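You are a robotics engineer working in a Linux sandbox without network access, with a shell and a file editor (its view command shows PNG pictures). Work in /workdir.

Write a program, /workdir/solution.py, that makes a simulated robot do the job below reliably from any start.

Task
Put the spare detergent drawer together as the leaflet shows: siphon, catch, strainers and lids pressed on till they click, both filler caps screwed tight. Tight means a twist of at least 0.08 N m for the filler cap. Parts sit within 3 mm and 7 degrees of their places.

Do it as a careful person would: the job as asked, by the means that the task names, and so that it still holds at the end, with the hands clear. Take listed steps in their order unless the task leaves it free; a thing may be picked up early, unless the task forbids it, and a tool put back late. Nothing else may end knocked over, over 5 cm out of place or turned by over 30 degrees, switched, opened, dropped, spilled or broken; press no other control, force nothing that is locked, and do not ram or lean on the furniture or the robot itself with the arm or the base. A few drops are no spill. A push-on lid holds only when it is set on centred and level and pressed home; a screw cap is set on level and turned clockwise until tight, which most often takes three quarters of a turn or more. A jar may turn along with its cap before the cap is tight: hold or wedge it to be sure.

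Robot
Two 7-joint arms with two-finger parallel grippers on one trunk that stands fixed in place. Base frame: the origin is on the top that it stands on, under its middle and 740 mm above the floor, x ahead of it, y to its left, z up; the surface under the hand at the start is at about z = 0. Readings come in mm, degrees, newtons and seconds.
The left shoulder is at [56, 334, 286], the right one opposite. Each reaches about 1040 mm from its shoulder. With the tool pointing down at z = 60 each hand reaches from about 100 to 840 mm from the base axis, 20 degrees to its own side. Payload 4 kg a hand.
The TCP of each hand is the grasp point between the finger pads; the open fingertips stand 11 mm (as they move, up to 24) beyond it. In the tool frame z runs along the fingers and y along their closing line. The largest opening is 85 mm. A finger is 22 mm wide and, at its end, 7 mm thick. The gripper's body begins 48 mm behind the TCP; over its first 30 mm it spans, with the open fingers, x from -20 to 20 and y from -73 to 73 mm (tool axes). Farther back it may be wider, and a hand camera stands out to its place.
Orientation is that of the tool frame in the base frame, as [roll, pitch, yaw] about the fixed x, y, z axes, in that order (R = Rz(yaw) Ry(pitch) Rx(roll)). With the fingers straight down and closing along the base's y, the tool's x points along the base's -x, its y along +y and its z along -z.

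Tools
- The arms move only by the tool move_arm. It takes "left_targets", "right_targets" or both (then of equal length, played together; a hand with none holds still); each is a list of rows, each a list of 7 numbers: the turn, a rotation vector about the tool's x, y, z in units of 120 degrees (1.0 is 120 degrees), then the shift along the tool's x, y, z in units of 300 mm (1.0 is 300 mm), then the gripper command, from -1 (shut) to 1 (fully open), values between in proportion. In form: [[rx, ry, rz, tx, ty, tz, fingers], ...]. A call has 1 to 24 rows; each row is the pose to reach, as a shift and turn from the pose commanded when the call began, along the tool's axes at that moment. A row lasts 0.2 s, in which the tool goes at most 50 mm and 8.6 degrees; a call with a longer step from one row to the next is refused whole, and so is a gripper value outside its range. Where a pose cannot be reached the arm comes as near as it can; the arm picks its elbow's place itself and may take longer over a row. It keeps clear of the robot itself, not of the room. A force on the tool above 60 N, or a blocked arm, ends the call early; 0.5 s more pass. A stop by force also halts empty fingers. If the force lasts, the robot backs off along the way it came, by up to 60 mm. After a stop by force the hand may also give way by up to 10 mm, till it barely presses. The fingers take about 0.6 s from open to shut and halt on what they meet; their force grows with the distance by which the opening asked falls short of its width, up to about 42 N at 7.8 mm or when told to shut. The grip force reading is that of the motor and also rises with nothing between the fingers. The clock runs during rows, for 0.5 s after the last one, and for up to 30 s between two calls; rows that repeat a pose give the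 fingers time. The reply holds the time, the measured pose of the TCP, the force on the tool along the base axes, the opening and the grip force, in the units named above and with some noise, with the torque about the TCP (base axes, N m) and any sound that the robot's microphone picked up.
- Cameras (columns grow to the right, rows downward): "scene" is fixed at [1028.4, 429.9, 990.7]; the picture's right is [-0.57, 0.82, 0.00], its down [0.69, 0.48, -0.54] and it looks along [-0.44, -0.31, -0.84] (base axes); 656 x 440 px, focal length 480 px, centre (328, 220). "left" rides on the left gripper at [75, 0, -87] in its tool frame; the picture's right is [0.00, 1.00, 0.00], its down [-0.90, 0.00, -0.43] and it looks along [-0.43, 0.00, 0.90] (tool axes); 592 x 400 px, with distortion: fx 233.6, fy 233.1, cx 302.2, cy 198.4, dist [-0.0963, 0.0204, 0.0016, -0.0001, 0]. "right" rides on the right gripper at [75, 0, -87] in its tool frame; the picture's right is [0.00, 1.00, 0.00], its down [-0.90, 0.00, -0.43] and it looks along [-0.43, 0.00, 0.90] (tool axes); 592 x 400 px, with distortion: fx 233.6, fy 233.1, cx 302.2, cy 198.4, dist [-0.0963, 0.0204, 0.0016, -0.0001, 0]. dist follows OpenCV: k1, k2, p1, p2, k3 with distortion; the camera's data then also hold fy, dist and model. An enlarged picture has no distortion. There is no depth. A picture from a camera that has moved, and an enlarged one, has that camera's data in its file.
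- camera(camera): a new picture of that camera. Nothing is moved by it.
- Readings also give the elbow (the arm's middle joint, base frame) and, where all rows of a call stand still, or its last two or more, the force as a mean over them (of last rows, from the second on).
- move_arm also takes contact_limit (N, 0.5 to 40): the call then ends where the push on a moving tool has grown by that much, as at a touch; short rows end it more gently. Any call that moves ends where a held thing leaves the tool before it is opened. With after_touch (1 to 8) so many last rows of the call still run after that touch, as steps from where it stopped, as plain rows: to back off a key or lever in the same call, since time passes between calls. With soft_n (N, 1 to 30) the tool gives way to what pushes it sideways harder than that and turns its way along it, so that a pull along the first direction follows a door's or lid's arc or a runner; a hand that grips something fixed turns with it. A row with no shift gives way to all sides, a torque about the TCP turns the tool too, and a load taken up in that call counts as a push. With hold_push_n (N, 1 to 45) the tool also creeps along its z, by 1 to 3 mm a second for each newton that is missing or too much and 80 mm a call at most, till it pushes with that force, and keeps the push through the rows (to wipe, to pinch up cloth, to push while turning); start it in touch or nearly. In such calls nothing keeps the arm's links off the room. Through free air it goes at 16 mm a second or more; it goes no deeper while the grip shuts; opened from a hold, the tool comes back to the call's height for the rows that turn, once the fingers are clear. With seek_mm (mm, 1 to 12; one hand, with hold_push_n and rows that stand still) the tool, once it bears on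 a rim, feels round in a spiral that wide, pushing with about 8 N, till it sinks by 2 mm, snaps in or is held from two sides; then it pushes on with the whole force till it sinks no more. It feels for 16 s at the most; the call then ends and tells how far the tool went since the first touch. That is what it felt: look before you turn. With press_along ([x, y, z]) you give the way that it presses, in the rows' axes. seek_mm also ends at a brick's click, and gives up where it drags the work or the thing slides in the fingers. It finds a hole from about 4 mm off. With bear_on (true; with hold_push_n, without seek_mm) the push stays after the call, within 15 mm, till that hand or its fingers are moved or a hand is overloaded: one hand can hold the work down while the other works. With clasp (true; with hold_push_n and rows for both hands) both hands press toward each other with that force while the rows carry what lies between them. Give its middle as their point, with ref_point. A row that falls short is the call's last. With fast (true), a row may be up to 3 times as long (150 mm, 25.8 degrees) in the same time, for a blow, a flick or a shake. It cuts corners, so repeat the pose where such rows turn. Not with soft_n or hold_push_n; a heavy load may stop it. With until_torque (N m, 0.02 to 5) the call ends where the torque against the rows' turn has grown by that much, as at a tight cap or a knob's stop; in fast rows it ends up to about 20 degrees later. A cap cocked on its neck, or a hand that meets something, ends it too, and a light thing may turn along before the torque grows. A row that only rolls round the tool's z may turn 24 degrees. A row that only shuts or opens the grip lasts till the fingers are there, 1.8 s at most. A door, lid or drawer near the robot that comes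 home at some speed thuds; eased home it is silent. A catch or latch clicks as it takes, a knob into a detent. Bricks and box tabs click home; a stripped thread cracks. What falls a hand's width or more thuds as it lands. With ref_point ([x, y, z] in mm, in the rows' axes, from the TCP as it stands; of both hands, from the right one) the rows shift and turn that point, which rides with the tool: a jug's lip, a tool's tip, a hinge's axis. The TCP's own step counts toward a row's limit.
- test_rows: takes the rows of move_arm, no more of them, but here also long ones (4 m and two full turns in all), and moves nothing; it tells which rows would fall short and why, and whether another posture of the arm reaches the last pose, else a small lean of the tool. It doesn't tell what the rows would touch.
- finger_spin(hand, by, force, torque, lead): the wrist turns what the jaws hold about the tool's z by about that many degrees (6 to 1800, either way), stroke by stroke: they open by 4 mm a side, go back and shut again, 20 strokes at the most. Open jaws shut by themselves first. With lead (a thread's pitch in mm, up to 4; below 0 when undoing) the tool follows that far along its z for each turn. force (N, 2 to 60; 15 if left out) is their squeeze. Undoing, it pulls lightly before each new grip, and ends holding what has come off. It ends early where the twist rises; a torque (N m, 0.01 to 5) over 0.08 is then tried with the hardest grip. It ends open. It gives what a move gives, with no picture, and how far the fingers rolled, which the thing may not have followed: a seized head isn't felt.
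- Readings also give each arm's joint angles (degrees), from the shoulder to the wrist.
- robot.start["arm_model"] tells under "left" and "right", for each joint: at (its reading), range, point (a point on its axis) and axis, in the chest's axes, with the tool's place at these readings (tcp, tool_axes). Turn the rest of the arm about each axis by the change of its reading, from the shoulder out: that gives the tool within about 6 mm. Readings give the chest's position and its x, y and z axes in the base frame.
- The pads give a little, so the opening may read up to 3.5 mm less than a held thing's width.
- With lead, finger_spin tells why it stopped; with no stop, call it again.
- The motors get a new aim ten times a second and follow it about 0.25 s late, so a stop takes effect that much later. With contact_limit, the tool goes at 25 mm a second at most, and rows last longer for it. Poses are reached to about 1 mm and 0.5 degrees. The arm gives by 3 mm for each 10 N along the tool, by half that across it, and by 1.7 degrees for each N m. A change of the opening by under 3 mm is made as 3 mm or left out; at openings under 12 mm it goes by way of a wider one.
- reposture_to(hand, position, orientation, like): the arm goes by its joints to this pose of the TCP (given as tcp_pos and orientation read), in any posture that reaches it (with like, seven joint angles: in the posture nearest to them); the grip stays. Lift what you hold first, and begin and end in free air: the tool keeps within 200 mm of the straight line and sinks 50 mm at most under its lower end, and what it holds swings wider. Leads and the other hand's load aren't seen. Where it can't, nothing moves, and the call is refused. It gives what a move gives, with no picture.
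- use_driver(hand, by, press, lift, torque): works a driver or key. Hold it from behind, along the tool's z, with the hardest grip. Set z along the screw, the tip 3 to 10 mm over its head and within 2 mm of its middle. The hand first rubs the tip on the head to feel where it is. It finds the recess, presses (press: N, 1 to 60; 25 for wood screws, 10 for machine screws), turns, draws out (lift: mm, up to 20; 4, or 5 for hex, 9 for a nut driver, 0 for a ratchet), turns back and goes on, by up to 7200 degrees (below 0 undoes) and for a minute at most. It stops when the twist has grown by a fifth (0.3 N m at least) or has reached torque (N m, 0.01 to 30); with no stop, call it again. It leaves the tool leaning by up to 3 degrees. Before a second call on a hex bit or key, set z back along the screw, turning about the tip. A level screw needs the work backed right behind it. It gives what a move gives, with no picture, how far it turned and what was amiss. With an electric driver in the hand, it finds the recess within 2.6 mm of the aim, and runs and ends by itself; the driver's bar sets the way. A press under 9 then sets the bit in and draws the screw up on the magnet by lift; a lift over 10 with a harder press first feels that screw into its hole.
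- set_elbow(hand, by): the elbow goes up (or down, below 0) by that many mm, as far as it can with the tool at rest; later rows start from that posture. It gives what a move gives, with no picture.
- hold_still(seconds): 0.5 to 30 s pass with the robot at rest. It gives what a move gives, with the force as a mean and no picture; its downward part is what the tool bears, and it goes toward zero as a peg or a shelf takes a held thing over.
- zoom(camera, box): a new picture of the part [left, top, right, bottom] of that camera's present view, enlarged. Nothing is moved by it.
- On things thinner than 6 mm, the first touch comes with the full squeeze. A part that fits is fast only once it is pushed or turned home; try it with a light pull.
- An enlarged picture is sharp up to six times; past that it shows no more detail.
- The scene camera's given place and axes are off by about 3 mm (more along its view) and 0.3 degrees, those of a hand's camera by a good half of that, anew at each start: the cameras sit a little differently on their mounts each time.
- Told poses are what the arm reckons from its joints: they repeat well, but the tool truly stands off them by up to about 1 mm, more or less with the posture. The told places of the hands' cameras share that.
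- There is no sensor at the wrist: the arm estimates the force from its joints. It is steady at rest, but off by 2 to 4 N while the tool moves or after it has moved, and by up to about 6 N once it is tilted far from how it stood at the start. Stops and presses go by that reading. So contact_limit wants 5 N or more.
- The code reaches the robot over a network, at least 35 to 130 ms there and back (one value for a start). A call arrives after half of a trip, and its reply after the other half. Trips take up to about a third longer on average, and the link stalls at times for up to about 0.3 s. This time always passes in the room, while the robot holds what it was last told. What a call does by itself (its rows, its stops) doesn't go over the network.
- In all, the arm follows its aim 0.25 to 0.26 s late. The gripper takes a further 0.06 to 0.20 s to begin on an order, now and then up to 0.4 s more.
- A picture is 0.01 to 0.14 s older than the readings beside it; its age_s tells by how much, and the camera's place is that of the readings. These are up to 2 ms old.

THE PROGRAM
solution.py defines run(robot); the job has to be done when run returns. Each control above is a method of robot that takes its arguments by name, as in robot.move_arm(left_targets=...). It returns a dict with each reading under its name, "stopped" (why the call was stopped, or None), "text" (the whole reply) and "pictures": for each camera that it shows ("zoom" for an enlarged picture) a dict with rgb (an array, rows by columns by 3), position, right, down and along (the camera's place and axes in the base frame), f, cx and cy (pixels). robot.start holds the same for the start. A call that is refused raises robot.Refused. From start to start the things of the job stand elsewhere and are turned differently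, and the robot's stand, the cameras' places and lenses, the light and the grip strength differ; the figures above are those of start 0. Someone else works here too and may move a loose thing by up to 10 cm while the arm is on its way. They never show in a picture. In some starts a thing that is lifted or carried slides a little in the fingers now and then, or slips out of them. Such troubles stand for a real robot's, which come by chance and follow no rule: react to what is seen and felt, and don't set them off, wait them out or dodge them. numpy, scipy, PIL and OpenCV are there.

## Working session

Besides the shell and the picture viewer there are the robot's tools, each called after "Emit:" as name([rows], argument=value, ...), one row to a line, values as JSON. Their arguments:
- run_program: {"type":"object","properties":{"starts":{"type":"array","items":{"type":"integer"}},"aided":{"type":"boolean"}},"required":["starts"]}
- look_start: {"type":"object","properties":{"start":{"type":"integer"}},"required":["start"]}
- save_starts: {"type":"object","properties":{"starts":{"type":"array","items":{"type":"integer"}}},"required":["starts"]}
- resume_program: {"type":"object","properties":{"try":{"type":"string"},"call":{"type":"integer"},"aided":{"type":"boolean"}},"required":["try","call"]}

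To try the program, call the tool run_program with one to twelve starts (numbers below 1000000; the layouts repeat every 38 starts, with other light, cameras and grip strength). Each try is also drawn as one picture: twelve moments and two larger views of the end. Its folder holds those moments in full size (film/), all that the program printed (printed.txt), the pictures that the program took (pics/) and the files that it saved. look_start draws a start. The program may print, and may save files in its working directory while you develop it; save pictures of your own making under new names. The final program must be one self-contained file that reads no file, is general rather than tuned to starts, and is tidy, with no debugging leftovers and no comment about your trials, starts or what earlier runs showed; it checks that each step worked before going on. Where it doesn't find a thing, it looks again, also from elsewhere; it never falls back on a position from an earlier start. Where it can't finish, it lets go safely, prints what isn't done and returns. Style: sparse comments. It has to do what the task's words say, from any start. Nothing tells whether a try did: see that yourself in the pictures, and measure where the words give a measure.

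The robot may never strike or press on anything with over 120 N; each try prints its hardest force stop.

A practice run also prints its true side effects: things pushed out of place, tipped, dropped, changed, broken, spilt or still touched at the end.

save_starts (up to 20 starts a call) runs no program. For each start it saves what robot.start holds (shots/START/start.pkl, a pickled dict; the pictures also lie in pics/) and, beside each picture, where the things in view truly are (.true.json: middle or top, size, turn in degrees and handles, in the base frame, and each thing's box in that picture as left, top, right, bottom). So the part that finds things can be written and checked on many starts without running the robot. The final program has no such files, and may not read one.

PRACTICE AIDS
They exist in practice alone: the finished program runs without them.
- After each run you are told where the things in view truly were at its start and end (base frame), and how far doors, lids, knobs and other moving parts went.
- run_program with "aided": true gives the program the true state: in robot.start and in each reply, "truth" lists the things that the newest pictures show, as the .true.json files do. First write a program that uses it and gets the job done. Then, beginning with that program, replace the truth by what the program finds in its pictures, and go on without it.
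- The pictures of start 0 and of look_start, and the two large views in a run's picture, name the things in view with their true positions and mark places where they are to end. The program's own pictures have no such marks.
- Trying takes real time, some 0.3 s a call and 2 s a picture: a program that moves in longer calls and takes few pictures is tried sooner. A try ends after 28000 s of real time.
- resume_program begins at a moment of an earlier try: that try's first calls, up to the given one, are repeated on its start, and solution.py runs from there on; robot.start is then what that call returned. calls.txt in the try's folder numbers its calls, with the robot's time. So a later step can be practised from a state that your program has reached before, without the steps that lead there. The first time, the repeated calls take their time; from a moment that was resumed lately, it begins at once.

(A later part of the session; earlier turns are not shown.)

View /workdir/runs/044_start446/film.png

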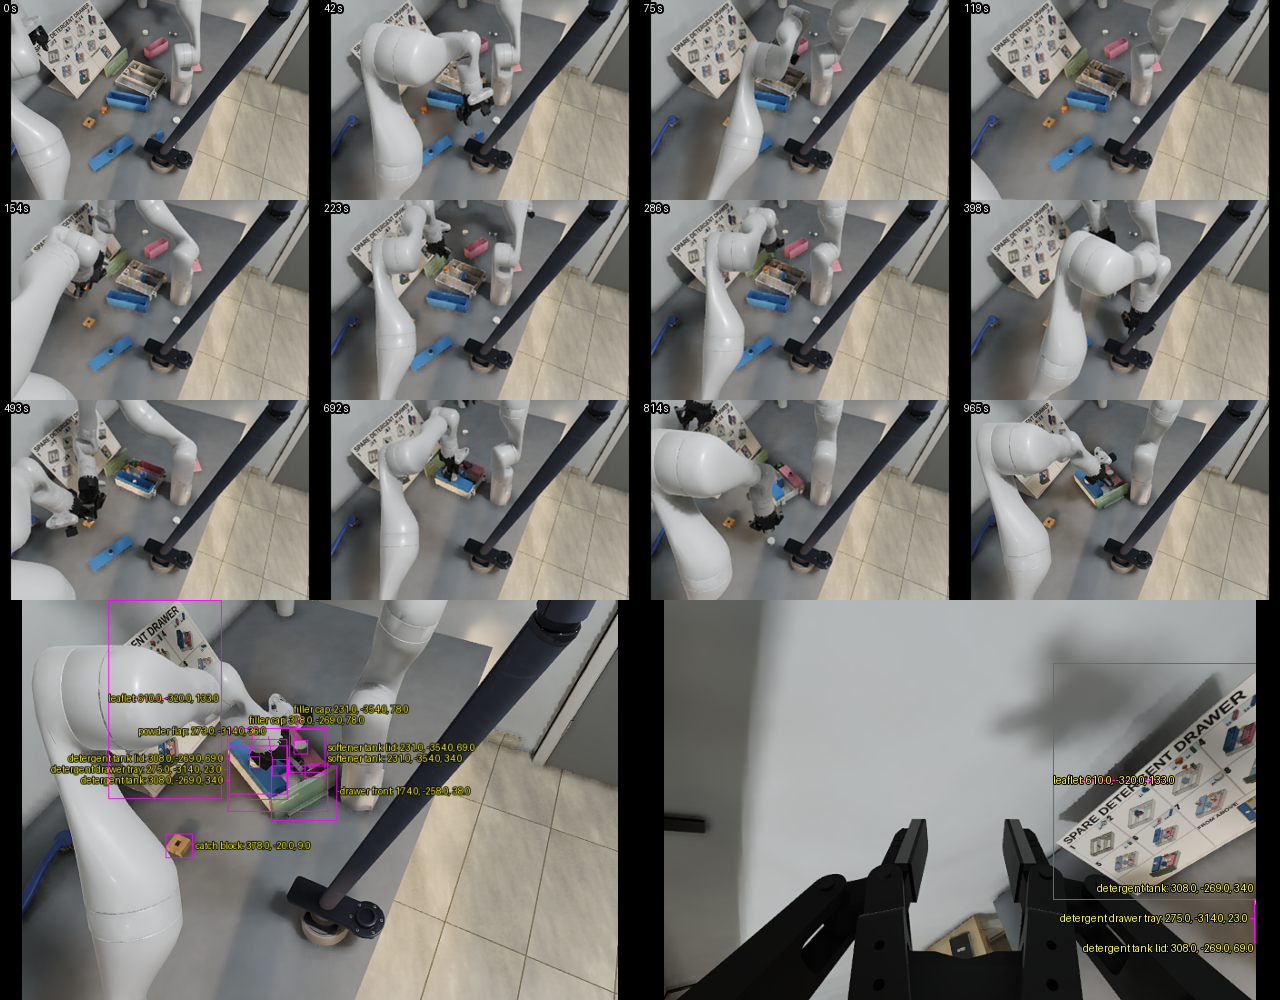

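```bash
cd /workdir && ls && wc -l src/*.py && diff -rq src /tmp/src_044; awk 'length>120 {c[FILENAME]++} END {for (f in c) print f, c[f]}' src/*.py; cat dev/build.py; cat dev/e9.py
```

```text
dev
fastall
lay.py
lg
meas.py
mont.py
ortho.py
pics
runs
shots
solution.py
src
start0
t1.py
t10.py
t11.py
t12.py
t13.py
t14.py
t15.py
t16.py
t17.py
t18.py
t19.py
t2.py
t20.py
t21.py
t22.py
t23.py
t24.py
t25.py
t26.py
t27.py
t28.py
t29.py
t3.py
t30.py
t31.py
t32.py
t4.py
t5.py
t6.py
t7.py
t8.py
t9.py
tr
trb
v
   235 src/a_geometry.py
   299 src/b_parts.py
   189 src/c_vision.py
    87 src/d_arm.py
   156 src/e_hand.py
   339 src/f_plan.py
   133 src/g_search.py
   349 src/h_sight.py
   379 src/i_job.py
  2166 total
src/f_plan.py 3
src/b_parts.py 3
src/i_job.py 4
src/g_search.py 1
src/h_sight.py 4
src/c_vision.py 1
import glob,sys,base64
src=''.join(open(f).read() for f in sorted(glob.glob('/workdir/src/*.py')))
for f in sys.argv[1:]:
    src+='\n'+(f'STATE={base64.b64encode(open(f,"rb").read())!r}\n' if f.endswith('.pkl') else open(f).read())
open('/workdir/solution.py','w').write(src); compile(src,'s','exec')
def _guard(name):
    f=getattr(Job,name)
    def g(self,*a):
        try: return f(self,*a)
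        except Trouble: raise
        except Exception: log(traceback.format_exc()[-1200:]); print('CRASH'); raise
    setattr(Job,name,g)
for _n in('survey','bring','withdraw'): _guard(_n)
_run=run
def run(robot):
    _run(robot); log('cpu',time.process_time())
```

```bash
cd /workdir && cat src/i_job.py
```

```text
# ---------------------------------------------------------------- the job

class Job(Sight):
    def close_on(self, hand, part, width, sure=Z):
        """Grip a part whose place is known best along the tool's direction sure."""
        hand.grip(0)
        if not width - 4 < hand.opening < width + 2.5:
            closed = hand.opening
            hand.grip(max(closed, width) + 2 * PLAY)
            raise Trouble(f'the fingers closed to {closed:.0f} mm on the {part.name}')
        part.put(part.T, hand)
        hand.load, hand.held_width = part, hand.opening
        part.gripped, part.sure, part.trust, part.mishaps = part.local, unit(sure * (1, 0, 1)), 1.0, 0

    def let_go(self, hand, base=None):
        part, hand.load = hand.load, None
        if part.base is hand:
            part.put(part.T, base)
        hand.grip(hand.opening + 2 * PLAY)

    def free_height(self, hand, tool, top):
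        """How far above a tool pose the hand and its load are still well clear of everything."""
        heights = np.arange(0, top, 3.0)
        boxes = hand.boxes().at(shifted(np.tile(tool, (len(heights), 1, 1)), heights[:, None] * Z))
        near = (boxes.gap(self.room.obstacles()) < 6) | (lowest(boxes) < 10)
        return heights[near].max(initial=0) + 3

    def take(self, part, leg):
        """Pick a part up; if it lies otherwise than planned for, only note how it lies."""
        take, i = leg.take, leg.index
        hand, width, rise = take.hand, take.grasps.widths[i], take.rise[i]
        planned = part.T @ take.turn[i]

        def lying():
            turns = part.T @ part.kind.symmetries
            return turns[angle_between(turns, planned).argmin()]

        def tool(height=0.0):
            return shifted(lying() @ take.grasps.poses[i], height * Z)

        self.travel(hand, tool(rise), take.q[i], tool())
        hand.grip(width + 2 * PLAY)
        if part.base is None:
            self.scan(hand, hand.look(), [part])
        if not part.known or not hand.is_at(tool(rise), 10):
            return
        hand.move(tool(rise))
        height = self.free_height(hand, tool(), rise)
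        hand.approach(tool(height))
        found = self.identify(part, [hand.look(around(part.shape, part.T, 12))], part.T, 0.6)
        if found.worth < 0.15 and found.score < self.SHARP:
            raise Trouble(f'the {part.name} is no longer where it was')
        part.put(found.T)
        if not hand.is_at(tool(height), 15):
            return self.rise(hand)
        hand.approach(tool(height))
        if gripper_boxes(width).at(tool()).gap(self.room.obstacles(part))[0] < -0.5:
            hand.grip(width + 2 * LEAST_PLAY)
        hand.move(tool(), contact_limit=12)
        self.close_on(hand, part, width, hand.T[2, :3])
        self.rise(hand)
        self.check_load(hand)

    def roomier_place(self, part, planner):
        """The twist that takes a part that is hemmed in to where a hand can take it, or else toward more room."""
        obstacles, choices = self.room.obstacles(part), []
        now = part.shape.boxes.at(part.T).gap(obstacles)[0]
        for bearing, by, swing in itertools.product(range(0, 360, 20), (12, 28, 50), range(-40, 41, 20)):
            twist = np.r_[by * turn(Z, bearing) @ X, np.radians(swing) * Z]
            way = part.shape.boxes.at(np.array([twisted(part.T, share * twist, part.middle) for share in (0.3, 0.65, 1)]))
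            gaps = np.minimum(way.gap(obstacles, 30.0), self.room.wall_gap(way))
            if gaps.min() > min(now, 0) - 1:
                choices.append((0.1 * by + 0.1 * abs(swing) - gaps[-1], twist))
        if not choices:
            raise Trouble(f'the {part.name} is wedged in')
        twists = [twist for _, twist in sorted(choices, key=lambda choice: choice[0])]
        return next((twist for twist in twists[:50:2] if feasible(planner.at_rest(twisted(part.T, twist, part.middle)))), twists[0])

    def work_free(self, part, planner):
        """Drag a part that neither hand can take, with the shut fingertips on top of it."""
        middle, T, twist = part.middle, part.T, self.roomier_place(part, planner)
        top = middle + (part.shape.boxes.at(T).beyond(Z[None])[0, 0] - middle[2]) * Z
        tools = [pose(turn(Z, yaw) @ turn(Y, 180 + lean), top) @ pose(p=-(fingertip(0) + 4) * Z)
                 for yaw in range(0, 360, 30) for lean in (0, -25, 25)]
        touches = Grasps((inverse(T) @ tool, 0, 0.0) for tool in tools)
        offer = min((Offers(self.room, hand, part, T, touches, 0.1) for hand in self.hands), key=lambda offer: offer.cost.min())
        if not feasible([offer]):
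            part.forget()
            raise Trouble(f'neither hand can get at the {part.name}')
        hand, i = offer.hand, offer.cost.argmin()
        tool = T @ offer.turn[i] @ touches.poses[i]
        self.travel(hand, shifted(tool, offer.rise[i] * Z), offer.q[i], tool)
        hand.grip(0)
        part.tumbled = True
        self.scan(hand, hand.look(), [part])
        if part.known and np.abs(part.middle - middle).max() < 4 and np.abs(part.T[2, 2] - T[2, 2]) < 0.15:
            hand.approach(shifted(tool, 8 * Z))
            hand.feel(shifted(tool, (middle[2] - top[2] - 8) * Z), 2, contact_limit=6)
            hand.feel(twisted(hand.aim, twist, middle), 4, hold_push_n=8, press_along=(-hand.T[2, :3]).tolist())
            self.rise(hand)
            self.scan(hand, hand.look(), [part])

    def hand_over(self, part, meeting):
        first, second = part.base, part.base.other

        def tool(distance):
            return part.T @ meeting.grasp @ pose(p=-distance * Z)

        self.travel(first, meeting.giving, meeting.first)
        self.check_load(first)
        self.travel(second, tool(70), meeting.second)
        second.grip(meeting.width + 2 * PLAY)
        start = second.aim
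        try:
            for distance in (70, 28):
                if distance < 70:
                    second.approach(tool(distance))
                views = [second.look(around(part.shape, part.T, 8))]
                found = self.measure(part, views, spread(1.2, 0.7))
                if found.score < 0.35:
                    raise Trouble(f'the {second.name} hand does not see the {part.name}')
                self.note_hold(part, found, views)
            second.move(tool(0), contact_limit=10)
            self.close_on(second, part, meeting.width)
        except Trouble:
            second.feel(start, 20)
            raise
        self.let_go(first)
        first.move(first.aim @ pose(p=-70 * Z), 20)
        self.check_load(second)

    def set_down(self, part, leg):
        hand, give = part.base, leg.give

        def tool(height=0.0):
            return shifted(leg.target @ give.turn[0] @ inverse(part.local), height * Z)

        self.travel(hand, tool(give.rise[0]), give.q[0], tool())
        hand.approach(tool(self.free_height(hand, tool(), give.rise[0]) + 10))
        hand.feel(tool(-4), 3, contact_limit=6)
        self.let_go(hand)
        part.put(leg.target)
        self.rise(hand)

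    def feel_in(self, hand, part, tool):
        """Dip the part at likely spots round its reckoned seat until it gets past the rim."""
        seat, ahead = part.home[:3, :3], hand.T[:3, 0] * (1, 1, 0)
        random = np.random.default_rng(0)
        guesses = random.normal(size=(900, 2)) * 0.7 + random.normal(size=(900, 1)) * 0.8 * (unit(ahead) @ seat)[:2]
        guesses = np.r_[[[0, 0]], guesses[:700], np.clip(2.2 * guesses[700:], -4.5, 4.5)]
        chances = np.ones(len(guesses))
        nearness = np.exp(-(((guesses[:, None] - guesses) / part.play) ** 2).sum(-1) / 2)
        for attempt in range(20):
            spot = seat[:, :2] @ guesses[(nearness @ chances).argmax() if attempt else 0]
            hand.move(shifted(tool(part.entry + 2.5), spot), 6, **({} if attempt else {'contact_limit': 18}))
            hand.feel(shifted(tool(part.entry - 4), spot), 1.2, contact_limit=6)
            if part.offset[2] < part.entry - 3:
                return
            chances *= 1 - 0.95 * np.exp(-(((guesses - part.offset[:2]) / part.play) ** 4).sum(-1))
        raise Trouble(f'the {part.name} does not go into its place')

    def press(self, hand, clicks):
        """Push harder and harder until there is a click, making up for the arm's giving way sideways."""
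        start, rest = hand.T[:3, 3], hand.force
        inward = (hand.arm.shoulder - start) * (1, 1, 0) / 750
        aside, per_newton = np.zeros(3), 0.2 * inward * (inward @ inward)
        for force in (12, 20, 28, 36, 45):
            if hand.clicks > clicks:
                break
            hand.push(force, aside=force * per_newton - aside)
            aside = force * per_newton
            per_newton = (aside + ((hand.force - rest) / 6 + start - hand.T[:3, 3]) * (1, 1, 0)) / force
        if hand.clicks <= clicks:
            hand.feel(shifted(hand.aim, -2.5 * Z), 0.5, 3)
        hand.push(8, 4, aside=-0.75 * aside)
        return hand.clicks > clicks

    def press_on_top(self, hand, part, clicks):
        """Press a part that stands in its seat with the shut fingertips."""
        top = apply(part.home, part.shape.high * Z)
        self.rise(hand, top[2] + 20)
        hand.grip(0)
        tip = apply(hand.T, (-9 * np.clip(4 * hand.T[2, 0], -1, 1), 0, fingertip(0)))
        over = shifted(hand.T, top - tip)
        hand.approach(shifted(over, 10 * Z))
        hand.feel(shifted(over, -4 * Z), 2, contact_limit=6)
        return self.press(hand, clicks)

    def is_tight(self, hand):
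        """Grip the cap, pin the drawer to the table through it and feel whether the cap resists turning."""
        hand.grip(0)
        hand.push(15, 5)
        start = hand.moment[2]
        for _ in range(6):
            hand.push(15, 3, 2)
            if hand.moment[2] - start > 0.35:
                break
        tight = hand.moment[2] - start > 0.35
        hand.push(1, 4)
        return tight

    def screw(self, hand, part):
        self.let_go(hand, part.parent)
        for _ in range(7):
            reply = hand.call('finger_spin', hand=hand.name, by=180, torque=0.06, lead=3)
            hand.set_fingers(hand.opening)
            self.check_drawer(hand, part)
            if reply['stopped']:
                tight = self.is_tight(hand)
                hand.grip(hand.opening + 2 * PLAY)
                if tight:
                    return
        raise Trouble(f'the {part.name} does not get tight')

    def insert(self, part, give):
        """Put a held part in its place; if things stand otherwise than planned for, only note how."""
        hand, rise = part.base, give.rise[0]

        def tool(height=0.0):
            return shifted(part.home @ give.turn[0], height * Z) @ inverse(part.local)

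        if part.joint == 'screw':
            sweep = hand.boxes().at(tool() @ part.kind.symmetries[::2]).flat()
            if sweep.gap(self.room.other_arm(hand, 20))[0] < 0:
                self.make_way(hand.other, sweep)
        self.travel(hand, tool(rise), give.q[0], tool())
        for close in (False, True):
            if close:
                hand.move(tool(rise))
                hand.approach(tool(self.free_height(hand, tool(), rise)))
            before = tool()
            self.check_load(hand)
            self.check_drawer(hand, part)
            if np.linalg.norm((tool() - before)[:3, 3]) > 12 or angle_between(tool(), before) > 8:
                return self.rise(hand)
        clicks = hand.clicks
        self.feel_in(hand, part, tool)
        hand.feel(shifted(hand.aim, -(part.offset[2] + 1) * Z), 4, contact_limit=8)
        if part.joint == 'screw':
            self.screw(hand, part)
        elif part.joint == 'click':
            self.press(hand, clicks)
            self.let_go(hand, part.parent)
            part.put(part.home, part.parent)
            if hand.clicks <= clicks and not self.press_on_top(hand, part, clicks):
                raise Trouble(f'the {part.name} does not click')
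        else:
            if part.offset[2] > 2:
                hand.push(12)
                hand.push(1, 5)
            if part.offset[2] > 3.5:
                raise Trouble(f'the {part.name} sticks on its way in')
            self.let_go(hand, part.parent)
        part.put(part.home, part.parent)
        part.fast, part.tumbled = True, False
        self.rise(hand, 130)
        self.check_drawer(hand, part)
        if part.joint == 'loose':
            views = [hand.look(around(part.shape, part.T, 10))]
            if self.measure(part, views, spread((0.7, 0.7, 2), 1)).score < 0.2:
                part.forget()
                raise Trouble(f'the {part.name} has not stayed in its place')

    def better_place(self, waiting):
        """A pose near the drawer's own at which the hands can reach the seats of some parts."""
        tray, now = self.tray, self.tray.T
        built, drawer = self.built()
        seats = apply(inverse(now), [apply(part.home, part.shape.middle) for part in waiting])
        shoulders, obstacles, choices = np.array([hand.arm.shoulder for hand in self.hands]), self.room.obstacles(*built), []
        for bearing, by, swing in itertools.product(range(0, 360, 20), (20, 40, 65, 90), range(-27, 28, 9)):
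            twist = np.r_[by * turn(Z, bearing) @ X, np.radians(swing) * Z]
            way = np.array([twisted(now, share * twist, now[:3, 3]) for share in (0.35, 0.7, 1)])
            radii = np.linalg.norm((apply(way[-1], seats)[:, None] - shoulders)[..., :2], axis=-1)
            room = np.minimum(radii - 245, 715 - radii).max(1).min()
            if drawer.boxes.at(way).gap(obstacles).min() > 2:
                choices.append((0.15 * by + 0.2 * abs(swing) - min(room, 13), way[-1]))
        for _, T in sorted(choices, key=lambda choice: choice[0])[:40]:
            tray.put(T)
            good = all(Planner(self.room, part).can_seat() for part in waiting)
            tray.put(now)
            if good:
                return T
        raise Trouble(f'the place of the {waiting[0].name} is out of reach')

    def slide_drawer(self):
        """Slide the drawer a little by its flap, away from the arm that it stands too close to."""
        flap = self.parts[0]
        target = self.better_place([part for part in self.parts if not part.fast])
        take = min(Planner(self.room, flap).at_rest(flap.T), key=lambda offer: offer.cost.min())
        hand, i = take.hand, take.cost.argmin()
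        if not flap.fast or not np.isfinite(take.cost[i]):
            raise Trouble('the drawer cannot be slid')

        def tool(height=0.0):
            return shifted(flap.T @ take.turn[i] @ take.grasps.poses[i], height * Z)

        self.travel(hand, tool(take.rise[i]), take.q[i], tool())
        hand.grip(take.grasps.widths[i] + 2 * PLAY)
        self.check_drawer(hand, flap)
        hand.move(tool(take.rise[i]))
        hand.move(tool(), contact_limit=12)
        hand.grip(0)
        self.tray.put(target)
        hand.feel(tool(), 3, contact_limit=20)
        hand.grip(take.grasps.widths[i] + 2 * PLAY)
        self.rise(hand, 130)
        self.check_drawer(hand, flap)

    def recover(self, part):
        """After a step has gone wrong: see who still holds what, and get the hands clear."""
        part.mishaps += 1
        for hand in self.hands:
            with contextlib.suppress(Trouble):
                if hand.load:
                    hand.feel(hand.aim, stay=3)
            with contextlib.suppress(Trouble):
                self.rise(hand)

    def bring(self, part):
        """Take the steps that get a part into its place, and others where they fail."""
        failures = 0
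        for _ in range(40):
            if part.fast:
                return
            try:
                if not part.known:
                    part.tumbled = True
                    centre, radius = (self.tray.middle, 450) if part.last_seen is None else (part.last_seen, 130)
                    self.search([part], centre * (1, 1, 0), radius + 50 * failures, (200, 330), [])
                held, planner = part.base in self.hands, Planner(self.room, part, failures)
                if not held and not planner.can_seat():
                    self.slide_drawer()
                    continue
                if not feasible(planner.takes):
                    self.work_free(part, planner)
                    continue
                leg = planner.next_leg(held and part.mishaps > 1)
                if not held:
                    self.take(part, leg)
                elif leg.meeting:
                    self.hand_over(part, leg.meeting)
                elif leg.target is not None:
                    self.set_down(part, leg)
                else:
                    self.insert(part, leg.give)
            except Trouble:
                failures += 1
                if failures > 12:
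                    raise
                self.recover(part)
        raise Trouble(f'the {part.name} does not get to its place')

    def withdraw(self):
        """Set down what is still held and get the hands clear."""
        for hand in self.hands:
            with contextlib.suppress(Trouble):
                leg = hand.load and Planner(self.room, hand.load).next_leg(by_table=True)
                if leg and leg.target is not None:
                    self.set_down(hand.load, leg)
            with contextlib.suppress(Trouble):
                if hand.load:
                    hand.feel(shifted(hand.aim, -lowest(hand.boxes().at(hand.T))[0] * Z), contact_limit=6)
                    self.let_go(hand)
                self.rise(hand, 130)


def run(robot):
    job = Job(robot)
    try:
        job.survey()
        for part in job.parts:
            job.bring(part)
    except Exception as trouble:
        print(f'Stopped: {trouble}.')
    job.withdraw()
    undone = [part.name for part in job.parts if not part.fast]
    print('Not done: ' + ', '.join(undone) + '.' if undone else 'The drawer is put together.')
```

```bash
cd /workdir && cat src/a_geometry.py src/d_arm.py src/e_hand.py
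```

```text
import contextlib
import functools
import itertools
import types

import cv2
import numpy as np
from scipy.ndimage import gaussian_filter1d
from scipy.sparse.csgraph import dijkstra
from scipy.spatial import ConvexHull, Delaunay
from scipy.spatial.transform import Rotation

X, Y, Z = np.eye(3)
CORNERS = np.array(list(itertools.product((-1.0, 1.0), repeat=3)))
PLAY, LEAST_PLAY = 4.0, 1.6  # mm by which each finger opens off a part, as a rule and in a narrow place


# ---------------------------------------------------------------- poses

def unit(v):
    return v / (np.linalg.norm(v, axis=-1, keepdims=True) + 1e-12)


def turn(axis, degrees):
    return Rotation.from_rotvec(np.radians(degrees) * np.asarray(axis, float)).as_matrix()


def pose(R=None, p=(0, 0, 0)):
    T = np.eye(4)
    T[:3, :3] = np.eye(3) if R is None else R
    T[:3, 3] = p
    return T


def inverse(T):
    out = np.zeros_like(T)
    out[..., :3, :3] = np.swapaxes(T[..., :3, :3], -1, -2)
    out[..., :3, 3] = -np.einsum('...ji,...j->...i', T[..., :3, :3], T[..., :3, 3])
    out[..., 3, 3] = 1
    return out


def apply(T, points):
    return np.asarray(points, float) @ T[:3, :3].T + T[:3, 3]


def shifted(T, by):
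    out = T.copy()
    out[..., :3, 3] += by
    return out


def twisted(T, twist, about):
    """T shifted by twist[:3] and turned by the rotation vector twist[3:] about a point."""
    R = Rotation.from_rotvec(twist[3:]).as_matrix()
    return pose(R @ T[:3, :3], R @ (T[:3, 3] - about) + about + twist[:3])


def angle_between(A, B):
    trace = np.einsum('...ij,...ij->...', A[..., :3, :3], B[..., :3, :3])
    return np.degrees(np.arccos(np.clip((trace - 1) / 2, -1, 1)))


def aligned(a, b):
    """The smallest rotation that takes direction a to direction b."""
    axis = np.cross(a, b)
    if np.linalg.norm(axis) < 1e-9:
        axis = np.cross(a, X if abs(a[0]) < 0.9 else Y)
    return turn(unit(axis), np.degrees(np.arccos(np.clip(a @ b, -1, 1))))


# ---------------------------------------------------------------- shapes

class Boxes:
    """Oriented boxes, each swollen by a margin; the poses may carry one leading batch axis."""

    def __init__(self, poses, half, margin=0.0):
        self.poses, self.half = np.array(poses, float), np.array(half, float)
        self.margin = np.broadcast_to(margin, len(self.half))

    def at(self, T, margin=0.0):
        return Boxes(T[..., None, :, :] @ self.poses, self.half, self.margin + margin)

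    def __add__(self, other):
        return Boxes(np.concatenate([self.poses, other.poses], -3), np.r_[self.half, other.half],
                     np.r_[self.margin, other.margin])

    def flat(self):
        count = self.poses.size // (16 * len(self.half))
        return Boxes(self.poses.reshape(-1, 4, 4), np.tile(self.half, (count, 1)), np.tile(self.margin, count))

    def beyond(self, normals):
        """How far each member of the batch reaches along each normal."""
        poses = self.poses.reshape(-1, len(self.half), 4, 4)
        reach = (np.abs(normals @ poses[..., :3, :3]) * self.half[:, None]).sum(-1)
        return (poses[..., :3, 3] @ normals.T + reach + self.margin[:, None]).max(1)

    def gap(self, fixed, enough=20.0):
        """The least gap to some fixed boxes for each member of the batch, by separating axes."""
        poses = self.poses.reshape(-1, len(self.half), 4, 4)
        least = np.full(len(poses), enough)
        bulk = np.linalg.norm(self.half, axis=1) + self.margin + enough
        for back, half, margin in zip(inverse(fixed.poses), fixed.half, fixed.margin):
            t = poses[..., :3, 3] @ back[:3, :3].T + back[:3, 3]
            n, a = np.nonzero((np.maximum(np.abs(t) - half, 0) ** 2).sum(-1) < (bulk + margin) ** 2)
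            if not len(n):
                continue
            t, mine = t[n, a], self.half[a]
            edges = np.swapaxes(back[:3, :3] @ poses[n, a, :3, :3], 1, 2)
            nearest = t - (np.clip((edges @ t[..., None])[..., 0], -mine, mine)[:, None] @ edges)[:, 0]
            axes = np.concatenate([np.broadcast_to(np.eye(3), edges.shape), edges,
                                   unit(np.stack([t - np.clip(t, -half, half), nearest], 1) + 1e-6)]
                                  + [unit(np.cross(edges, axis) + 1e-6) for axis in np.eye(3)], 1)
            apart = np.abs(axes @ t[..., None]) - np.abs(axes @ np.swapaxes(edges, 1, 2)) @ mine[..., None]
            apart = apart[..., 0] - np.abs(axes) @ half
            np.minimum.at(least, n, apart.max(1) - self.margin[a] - margin)
        return least


def balls(centres, radius):
    poses = np.tile(np.eye(4), np.shape(centres)[:-1] + (1, 1))
    poses[..., :3, 3] = centres
    return Boxes(poses, np.zeros((poses.shape[-3], 3)), radius)


class Solid:
    """A convex piece, its edges rounded by the given radius."""

    def __init__(self, points, radius=0.0, axes=np.eye(3)):
        self.points, self.radius = np.asarray(points, float), radius
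        hull = ConvexHull(self.points)
        _, first, face = np.unique(np.round(hull.equations, 4) + 0.0, axis=0,
                                   return_index=True, return_inverse=True)
        face = face.ravel()
        self.planes = hull.equations[first].copy()
        self.planes[:, 3] -= radius
        self.edges = []
        for i, corners in enumerate(hull.simplices):
            for k, j in enumerate(hull.neighbors[i]):
                if face[i] < face[j]:
                    a, b = self.points[np.delete(corners, k)]
                    self.edges.append((a, b, self.planes[face[i], :3], self.planes[face[j], :3]))
        along = self.points @ axes
        self.box = pose(axes, axes @ (along.min(0) + along.max(0)) / 2), np.ptp(along, axis=0) / 2 + radius

    def distance(self, points):
        return (points @ self.planes[:, :3].T + self.planes[:, 3]).max(-1)


def block(x, y, z, radius=0.0):
    spans = [(-s / 2, s / 2) if np.isscalar(s) else sorted(s) for s in (x, y, z)]
    return Solid(list(itertools.product(*[(a + radius, b - radius) for a, b in spans])), radius)


def circle(diameter, z, at=(0, 0), sides=24):
    a = np.arange(sides) * 2 * np.pi / sides
    return np.c_[at[0] + diameter / 2 * np.cos(a), at[1] + diameter / 2 * np.sin(a), np.full(sides, float(z))]


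def oblong(x, y, z, at=(0, 0)):
    return np.array([[at[0] + u * x / 2, at[1] + v * y / 2, z] for u, v in ((1, 1), (-1, 1), (-1, -1), (1, -1))])


def lathe(profile, at=(0, 0)):
    return Solid(np.vstack([circle(d, z, at) for d, z in profile]))


class Shape:
    """Convex solids plus lines drawn on them, with points sampled along all edges."""

    def __init__(self, solids, marks=(), step=3.0):
        self.solids, self.marks = solids, marks
        self.planes = np.vstack([s.planes for s in solids])
        self.first_plane = np.cumsum([0] + [len(s.planes) for s in solids[:-1]])
        self.corners = np.vstack([s.points for s in solids])
        self.low = np.min([s.points.min(0) - s.radius for s in solids], 0)
        self.high = np.max([s.points.max(0) + s.radius for s in solids], 0)
        self.middle = (self.low + self.high) / 2
        self.reach = np.linalg.norm(self.high - self.low) / 2
        self.boxes = Boxes(*zip(*(s.box for s in solids)))
        rows = []

        def sample(a, b, n1, n2, radius, crease, owner):
            length = np.linalg.norm(b - a)
            count = max(1, int(round(length / step)))
            for t in (np.arange(count) + 0.5) / count:
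                rows.append(np.r_[a + t * (b - a), (b - a) / length, n1, n2, radius, crease, length / count, owner])

        for index, solid in enumerate(solids):
            for a, b, n1, n2 in solid.edges:
                sample(a, b, n1, n2, solid.radius, n1 @ n2 < 0.9 and solid.radius < 1.1, index)
        rows = np.array(rows)
        open_edge = np.ones(len(rows), bool)
        for n, other in ((rows[:, 6:9], rows[:, 9:12]), (rows[:, 9:12], rows[:, 6:9])):
            inward = -unit(other - n * (other * n).sum(1, keepdims=True))
            probe = rows[:, :3] + n * (rows[:, 12:13] + 0.1) + 0.2 * inward
            open_edge &= np.min([s.distance(probe) for s in solids], 0) > 0
        rows = list(rows[open_edge])
        for loop, normal in marks:
            for a, b in zip(loop, np.roll(loop, -1, 0)):
                n = unit((a + b) / 2 - loop.mean(0)) if normal is None else np.asarray(normal, float)
                sample(a, b, n, n, 0.0, True, -1)
        rows = np.array(rows)
        self.at, self.along, self.n1, self.n2 = rows[:, :3], rows[:, 3:6], rows[:, 6:9], rows[:, 9:12]
        self.radius, self.crease, self.length = rows[:, 12], rows[:, 13] > 0, rows[:, 14]
        self.foreign = rows[:, 15:16] != np.arange(len(solids))

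    @classmethod
    def joined(cls, pieces):
        """One shape made of several, each with its offset."""
        return cls([Solid(solid.points + at, solid.radius) for shape, at in pieces for solid in shape.solids],
                   [(loop + at, normal) for shape, at in pieces for loop, normal in shape.marks])

    def hides(self, eye, points, counted=True, slack=0.3):
        """Which points (shape frame) lie behind the shape as seen from eye."""
        near = self.planes[:, :3] @ eye + self.planes[:, 3] + slack
        far = points @ self.planes[:, :3].T + self.planes[:, 3] + slack
        cut = near / np.where(np.abs(near - far) < 1e-9, 1e-9, near - far)
        enter = np.where(near > 0, np.where(far < 0, cut, 2.0), 0.0)
        leave = np.where((near <= 0) & (far > 0), cut, 1.0)
        crossed = np.maximum.reduceat(enter, self.first_plane, 1) < np.minimum.reduceat(leave, self.first_plane, 1)
        return (crossed & counted).any(1)

    def edges_from(self, eye):
        """The edge points seen from eye: place, direction, outward normal, length, on the outline or not."""
        ray = unit(eye - self.at)
        f1, f2 = (self.n1 * ray).sum(1) > 0, (self.n2 * ray).sum(1) > 0
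        rim = f1 != f2
        across = np.cross(self.along, ray)
        keep = (rim | (self.crease & f1 & f2)) & (np.linalg.norm(across, axis=1) > 0.2)
        out = unit(across) * np.where((across * (self.n1 + self.n2)).sum(1) < 0, -1, 1)[:, None]
        at = self.at + np.where(rim[:, None], out, unit(self.n1 + self.n2)) * self.radius[:, None]
        keep[keep] = ~self.hides(eye, at[keep], self.foreign[keep])
        length = self.length * np.linalg.norm(across, axis=1)
        return at[keep], self.along[keep], out[keep], length[keep], rim[keep]


# ---------------------------------------------------------------- arm kinematics

def spin(axis, radians):
    return Rotation.from_rotvec(np.asarray(radians)[..., None] * axis).as_matrix()


def wrap(degrees):
    return (degrees + 180) % 360 - 180


class Arm:
    """Batch kinematics of one arm, from the model that the robot gives."""

    def __init__(self, model, chest):
        points, axes = apply(chest, model['point']), unit(np.array(model['axis']) @ chest[:3, :3].T)
        tool = chest @ pose(Rotation.from_matrix(np.array(model['tool_axes']).T).as_matrix(), model['tcp'])
        for j, reading in enumerate(model['at']):
            undo = twisted(np.eye(4), np.r_[0, 0, 0, -np.radians(reading) * axes[j]], points[j])
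            points[j + 1:], axes[j + 1:] = apply(undo, points[j + 1:]), axes[j + 1:] @ undo[:3, :3].T
            tool = undo @ tool
        self.points, self.axes, self.tool = points, axes, tool
        self.limits = np.array(model['range'], float)
        self.shoulder = np.r_[points[0, :2], points[1, 2]]
        self.upper, self.fore, self.hand = np.diff([points[1, 2], points[3, 2], points[5, 2], tool[2, 3]])
        self.sense = np.sign(axes.sum(1))

    def forward(self, q):
        """Joint points, joint axes and tool poses for rows of joint angles."""
        q = np.radians(np.atleast_2d(q))
        R, p = np.tile(np.eye(3), (len(q), 1, 1)), np.zeros((len(q), 3))
        points, axes = [], []
        for j in range(7):
            points.append(R @ self.points[j] + p)
            axes.append(R @ self.axes[j])
            R = R @ spin(self.axes[j], q[:, j])
            p = points[-1] - R @ self.points[j]
        T = np.tile(np.eye(4), (len(q), 1, 1))
        T[:, :3, :3], T[:, :3, 3] = R @ self.tool[:3, :3], R @ self.tool[:3, 3] + p
        return np.stack(points, 1), np.stack(axes, 1), T

    def follow(self, q, T, rounds=4):
        """Joint angles near q that reach the poses T, and whether they do."""
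        q = np.array(np.atleast_2d(q), float)
        for k in range(rounds + 1):
            points, axes, now = self.forward(q)
            swing = Rotation.from_matrix(T[..., :3, :3] @ np.swapaxes(now[:, :3, :3], 1, 2)).as_rotvec()
            error = np.c_[(T[..., :3, 3] - now[:, :3, 3]) / 400, swing]
            if k < rounds:
                J = np.concatenate([np.cross(axes, now[:, None, :3, 3] - points) / 400, axes], 2)
                pull = np.linalg.solve(np.swapaxes(J, 1, 2) @ J + 1e-4 * np.eye(6), error[..., None])
                q += np.clip(np.degrees((J @ pull)[..., 0]), -20, 20)
        return q, np.abs(error).max(1) < 0.003

    def postures(self, T, swivel):
        """Elbow-up joint angles for tool poses, the elbow swung aside by swivel degrees."""
        reach = T[:, :3, 3] - self.hand * T[:, :3, 2] - self.shoulder
        d = np.clip(np.linalg.norm(reach, axis=1), self.upper - self.fore + 1, self.upper + self.fore - 1)
        u = unit(reach)
        up = unit(Z - u * u[:, 2:])
        swivel = np.radians(swivel)[:, None]
        side = np.cos(swivel) * up + np.sin(swivel) * np.cross(u, up)
        lift = np.arccos((self.upper ** 2 + d * d - self.fore ** 2) / (2 * self.upper * d))[:, None]
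        bend = np.arccos((d * d - self.upper ** 2 - self.fore ** 2) / (2 * self.upper * self.fore))
        z, x = np.cos(lift) * u + np.sin(lift) * side, np.sin(lift) * u - np.cos(lift) * side
        upper = np.stack([x, np.cross(z, x), z], 2)
        wrist = np.swapaxes(upper @ spin(Y, bend), 1, 2) @ T[:, :3, :3] @ self.tool[:3, :3].T

        def euler(R):
            return np.c_[np.arctan2(R[:, 1, 2], R[:, 0, 2]), np.arccos(np.clip(R[:, 2, 2], -1, 1)),
                         np.arctan2(R[:, 2, 1], -R[:, 2, 0])]

        return wrap(np.degrees(np.c_[euler(upper), bend, euler(wrist)]) * self.sense)

    def links(self, q):
        """Balls round the arm's links, and the tool poses."""
        points, _, T = self.forward(q)
        shoulder, elbow, wrist = points[:, 1], points[:, 3], points[:, 5]
        centres = ([shoulder + t * (elbow - shoulder) for t in np.linspace(0.35, 1, 6)]
                   + [elbow + t * (wrist - elbow) for t in np.linspace(1 / 6, 1, 6)]
                   + [wrist + d * T[:, :3, 2] for d in (45, 90)])
        return balls(np.stack(centres, 1), [62] * 6 + [54] * 6 + [48] * 2), T

    def room(self, q):
        """Degrees left to the nearest joint limit."""
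        return np.minimum(q - self.limits[:, 0], self.limits[:, 1] - q).min(-1)


# ---------------------------------------------------------------- one hand of the robot

CAMERA = pose(np.c_[Y, turn(Y, -25.5) @ -X, turn(Y, -25.5) @ Z], (75, 0, -87))


class Trouble(Exception):
    """A step did not go as planned."""


class Refusal(Trouble):
    """The robot would not make a move."""


class Hand:
    def __init__(self, robot, name):
        start = robot.start
        self.robot, self.name, self.other = robot, name, None
        self.arm = Arm(start['arm_model'][name], pose(np.array(start['chest axes']).T, start['chest position']))
        self.lens = start['pictures'][name]
        self.mount, self.balance = np.eye(4), np.ones(3)
        self.load, self.held_width = None, 0.0
        self.fingers, self.clicks, self.calibrated = 1.0, 0, False
        self.missed = []  # poses that the hand has failed to reach
        self.read(start)
        self.aim = self.T

    def read(self, reply):
        angles, position, self.q, self.force, self.moment = (
            np.array(reply[f'{self.name}_{key}'], float)
            for key in ('orientation', 'tcp_pos', 'joint angles', 'force', 'moment'))
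        self.opening = float(reply[f'{self.name}_opening'])
        self.T = pose(Rotation.from_euler('xyz', angles, degrees=True).as_matrix(), position)

    def call(self, tool, aim=None, **arguments):
        """Run a tool of the robot and keep track of the pose that it is commanded to."""
        try:
            reply = getattr(self.robot, tool)(**arguments)
        except self.robot.Refused as refusal:
            raise Refusal(f'{tool} was refused: {refusal}')
        self.read(reply)
        self.other.read(reply)
        heard = str(reply.get('heard'))
        self.clicks += ('snap' in heard or 'click' in heard) - ('pop' in heard)
        self.aim = aim if aim is not None and not reply['stopped'] and self.is_at(aim, 1.5) else self.T
        self.check_hold()
        self.other.check_hold()
        return reply

    def check_hold(self):
        if self.load and self.opening < self.held_width - 5:
            part, self.load = self.load, None
            if part.base is self:
                part.forget()
            raise Trouble(f'the {part.name} has slipped from the {self.name} hand')

    def is_at(self, T, slack):
        return np.linalg.norm(T[:3, 3] - self.T[:3, 3]) < slack and angle_between(T, self.T) < slack

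    def rows(self, T, step=40.0, stay=0):
        change = inverse(self.aim) @ T
        swing = Rotation.from_matrix(change[:3, :3]).as_rotvec(degrees=True)
        count = int(max(np.linalg.norm(change[:3, 3]) / step, np.linalg.norm(swing) / 7)) + 1
        shares = np.minimum(np.arange(1, min(count + stay, 24) + 1) / min(count, 24), 1)
        return [[*map(float, share * np.r_[swing / 120, change[:3, 3] / 300]), self.fingers] for share in shares]

    def feel(self, T, step=40.0, stay=0, **options):
        """A straight move that may end early."""
        return self.call('move_arm', T, **{f'{self.name}_targets': self.rows(T, step, stay)}, **options)

    def move(self, T, step=40.0, **options):
        reply = self.feel(T, step, **options)
        if not reply['stopped'] and not self.is_at(T, 2):
            reply = self.feel(T, step, **options)
        self.expect(reply, T)

    def approach(self, T):
        """A move toward or among things, which ends if it meets one."""
        self.move(T, 20, contact_limit=18)

    def push(self, force, rows=7, roll=0.0, aside=0.0):
        """Press straight down with a force, perhaps rolling or shifting; the hand then still presses."""
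        targets = self.rows(shifted(self.aim @ pose(turn(Z, roll)), aside), stay=rows - 1)
        return self.call('move_arm', **{f'{self.name}_targets': targets},
                         hold_push_n=force, press_along=(-self.T[2, :3]).tolist())

    def expect(self, reply, T):
        if reply['stopped'] or not self.is_at(T, 4):
            self.missed.append(T)
            raise Trouble(f'the {self.name} hand did not arrive: {reply["stopped"] or "out of reach"}')

    def set_fingers(self, opening):
        self.fingers = float(np.clip(opening / 42.5 - 1, -1, 1))

    def grip(self, opening):
        self.set_fingers(opening)
        return self.feel(self.aim)

    def swing(self, goal, splits=5):
        """Go to a posture on a straight line in joint space, in pieces that the robot accepts."""
        shares = np.linspace(0, 1, 9)[:, None]
        path = self.q + shares * (goal - self.q)
        tools = self.arm.forward(path)[2]
        places = tools[:, :3, 3]
        bow = np.linalg.norm(places - places[0] - shares * (places[-1] - places[0]), axis=1).max()
        angles = Rotation.from_matrix(tools[-1, :3, :3]).as_euler('xyz', degrees=True)
        reply = None
        if bow < 150 and places[:, 2].min() > places[[0, -1], 2].min() - 30:
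            with contextlib.suppress(Refusal):
                reply = self.call('reposture_to', tools[-1], hand=self.name, position=places[-1].tolist(),
                                  orientation=angles.tolist(), like=goal.tolist())
        if reply:
            self.expect(reply, tools[-1])
        elif splits and np.abs(goal - self.q).max() > 15:
            self.swing(path[4], splits - 1)
            self.swing(goal, splits - 1)
        else:
            self.move(tools[-1])

    def boxes(self):
        """The gripper and its load, in the tool frame."""
        gripper = gripper_boxes(int(min(max(self.opening, 0), 85)))
        return gripper + self.load.shape.boxes.at(self.load.local, 2) if self.load else gripper

    def body(self, q):
        links, T = self.arm.links(q)
        return links + self.boxes().at(T)

    def blockers(self, q=None):
        """The shapes and poses of what the arm hides from a camera."""
        points, _, tools = self.arm.forward(self.q if q is None else q)
        T = self.T if q is None else tools[0]
        joints = [points[0, 1] * (1, 1, 0), *points[0, [1, 3, 5]], apply(T, -160 * Z)]
        limbs = [(limb_shape(round(np.linalg.norm(b - a), -1)), pose(aligned(Z, unit(b - a)), a))
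                 for a, b in zip(joints, joints[1:])]
        return [(finger_shape(int(np.clip(self.opening, 0, 85))), T)] + limbs

    def look(self, points=None):
        """A picture from the hand's camera, enlarged round some points or whole."""
        size = np.array(self.lens['rgb'].shape[1::-1], float)
        low, high = np.zeros(2), size
        if points is not None:
            local = apply(inverse(self.T @ CAMERA @ self.mount), points)
            flat = np.clip(local[:, :2] / np.maximum(local[:, 2:], 1), -1.4, 1.4)
            r2 = (flat ** 2).sum(1, keepdims=True)
            bent = flat * (1 + self.lens['dist'][0] * r2 + self.lens['dist'][1] * r2 ** 2)
            pixels = np.clip(bent * self.lens['f'] + (self.lens['cx'], self.lens['cy']), 0, size)
            half = size / 2 * max((np.ptp(pixels, axis=0) / size).max(), 1 / 6)
            middle = np.clip((pixels.min(0) + pixels.max(0)) / 2, half, size - half)
            low, high = middle - half, middle + half
        picture = self.robot.zoom(camera=self.name, box=np.r_[low, high].round(1).tolist())['pictures']['zoom']
        view = View(picture, self.mount, balance=self.balance)
        self.T = view.told @ inverse(CAMERA)
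        view.blockers = self.blockers() + self.other.blockers()
        return view
```

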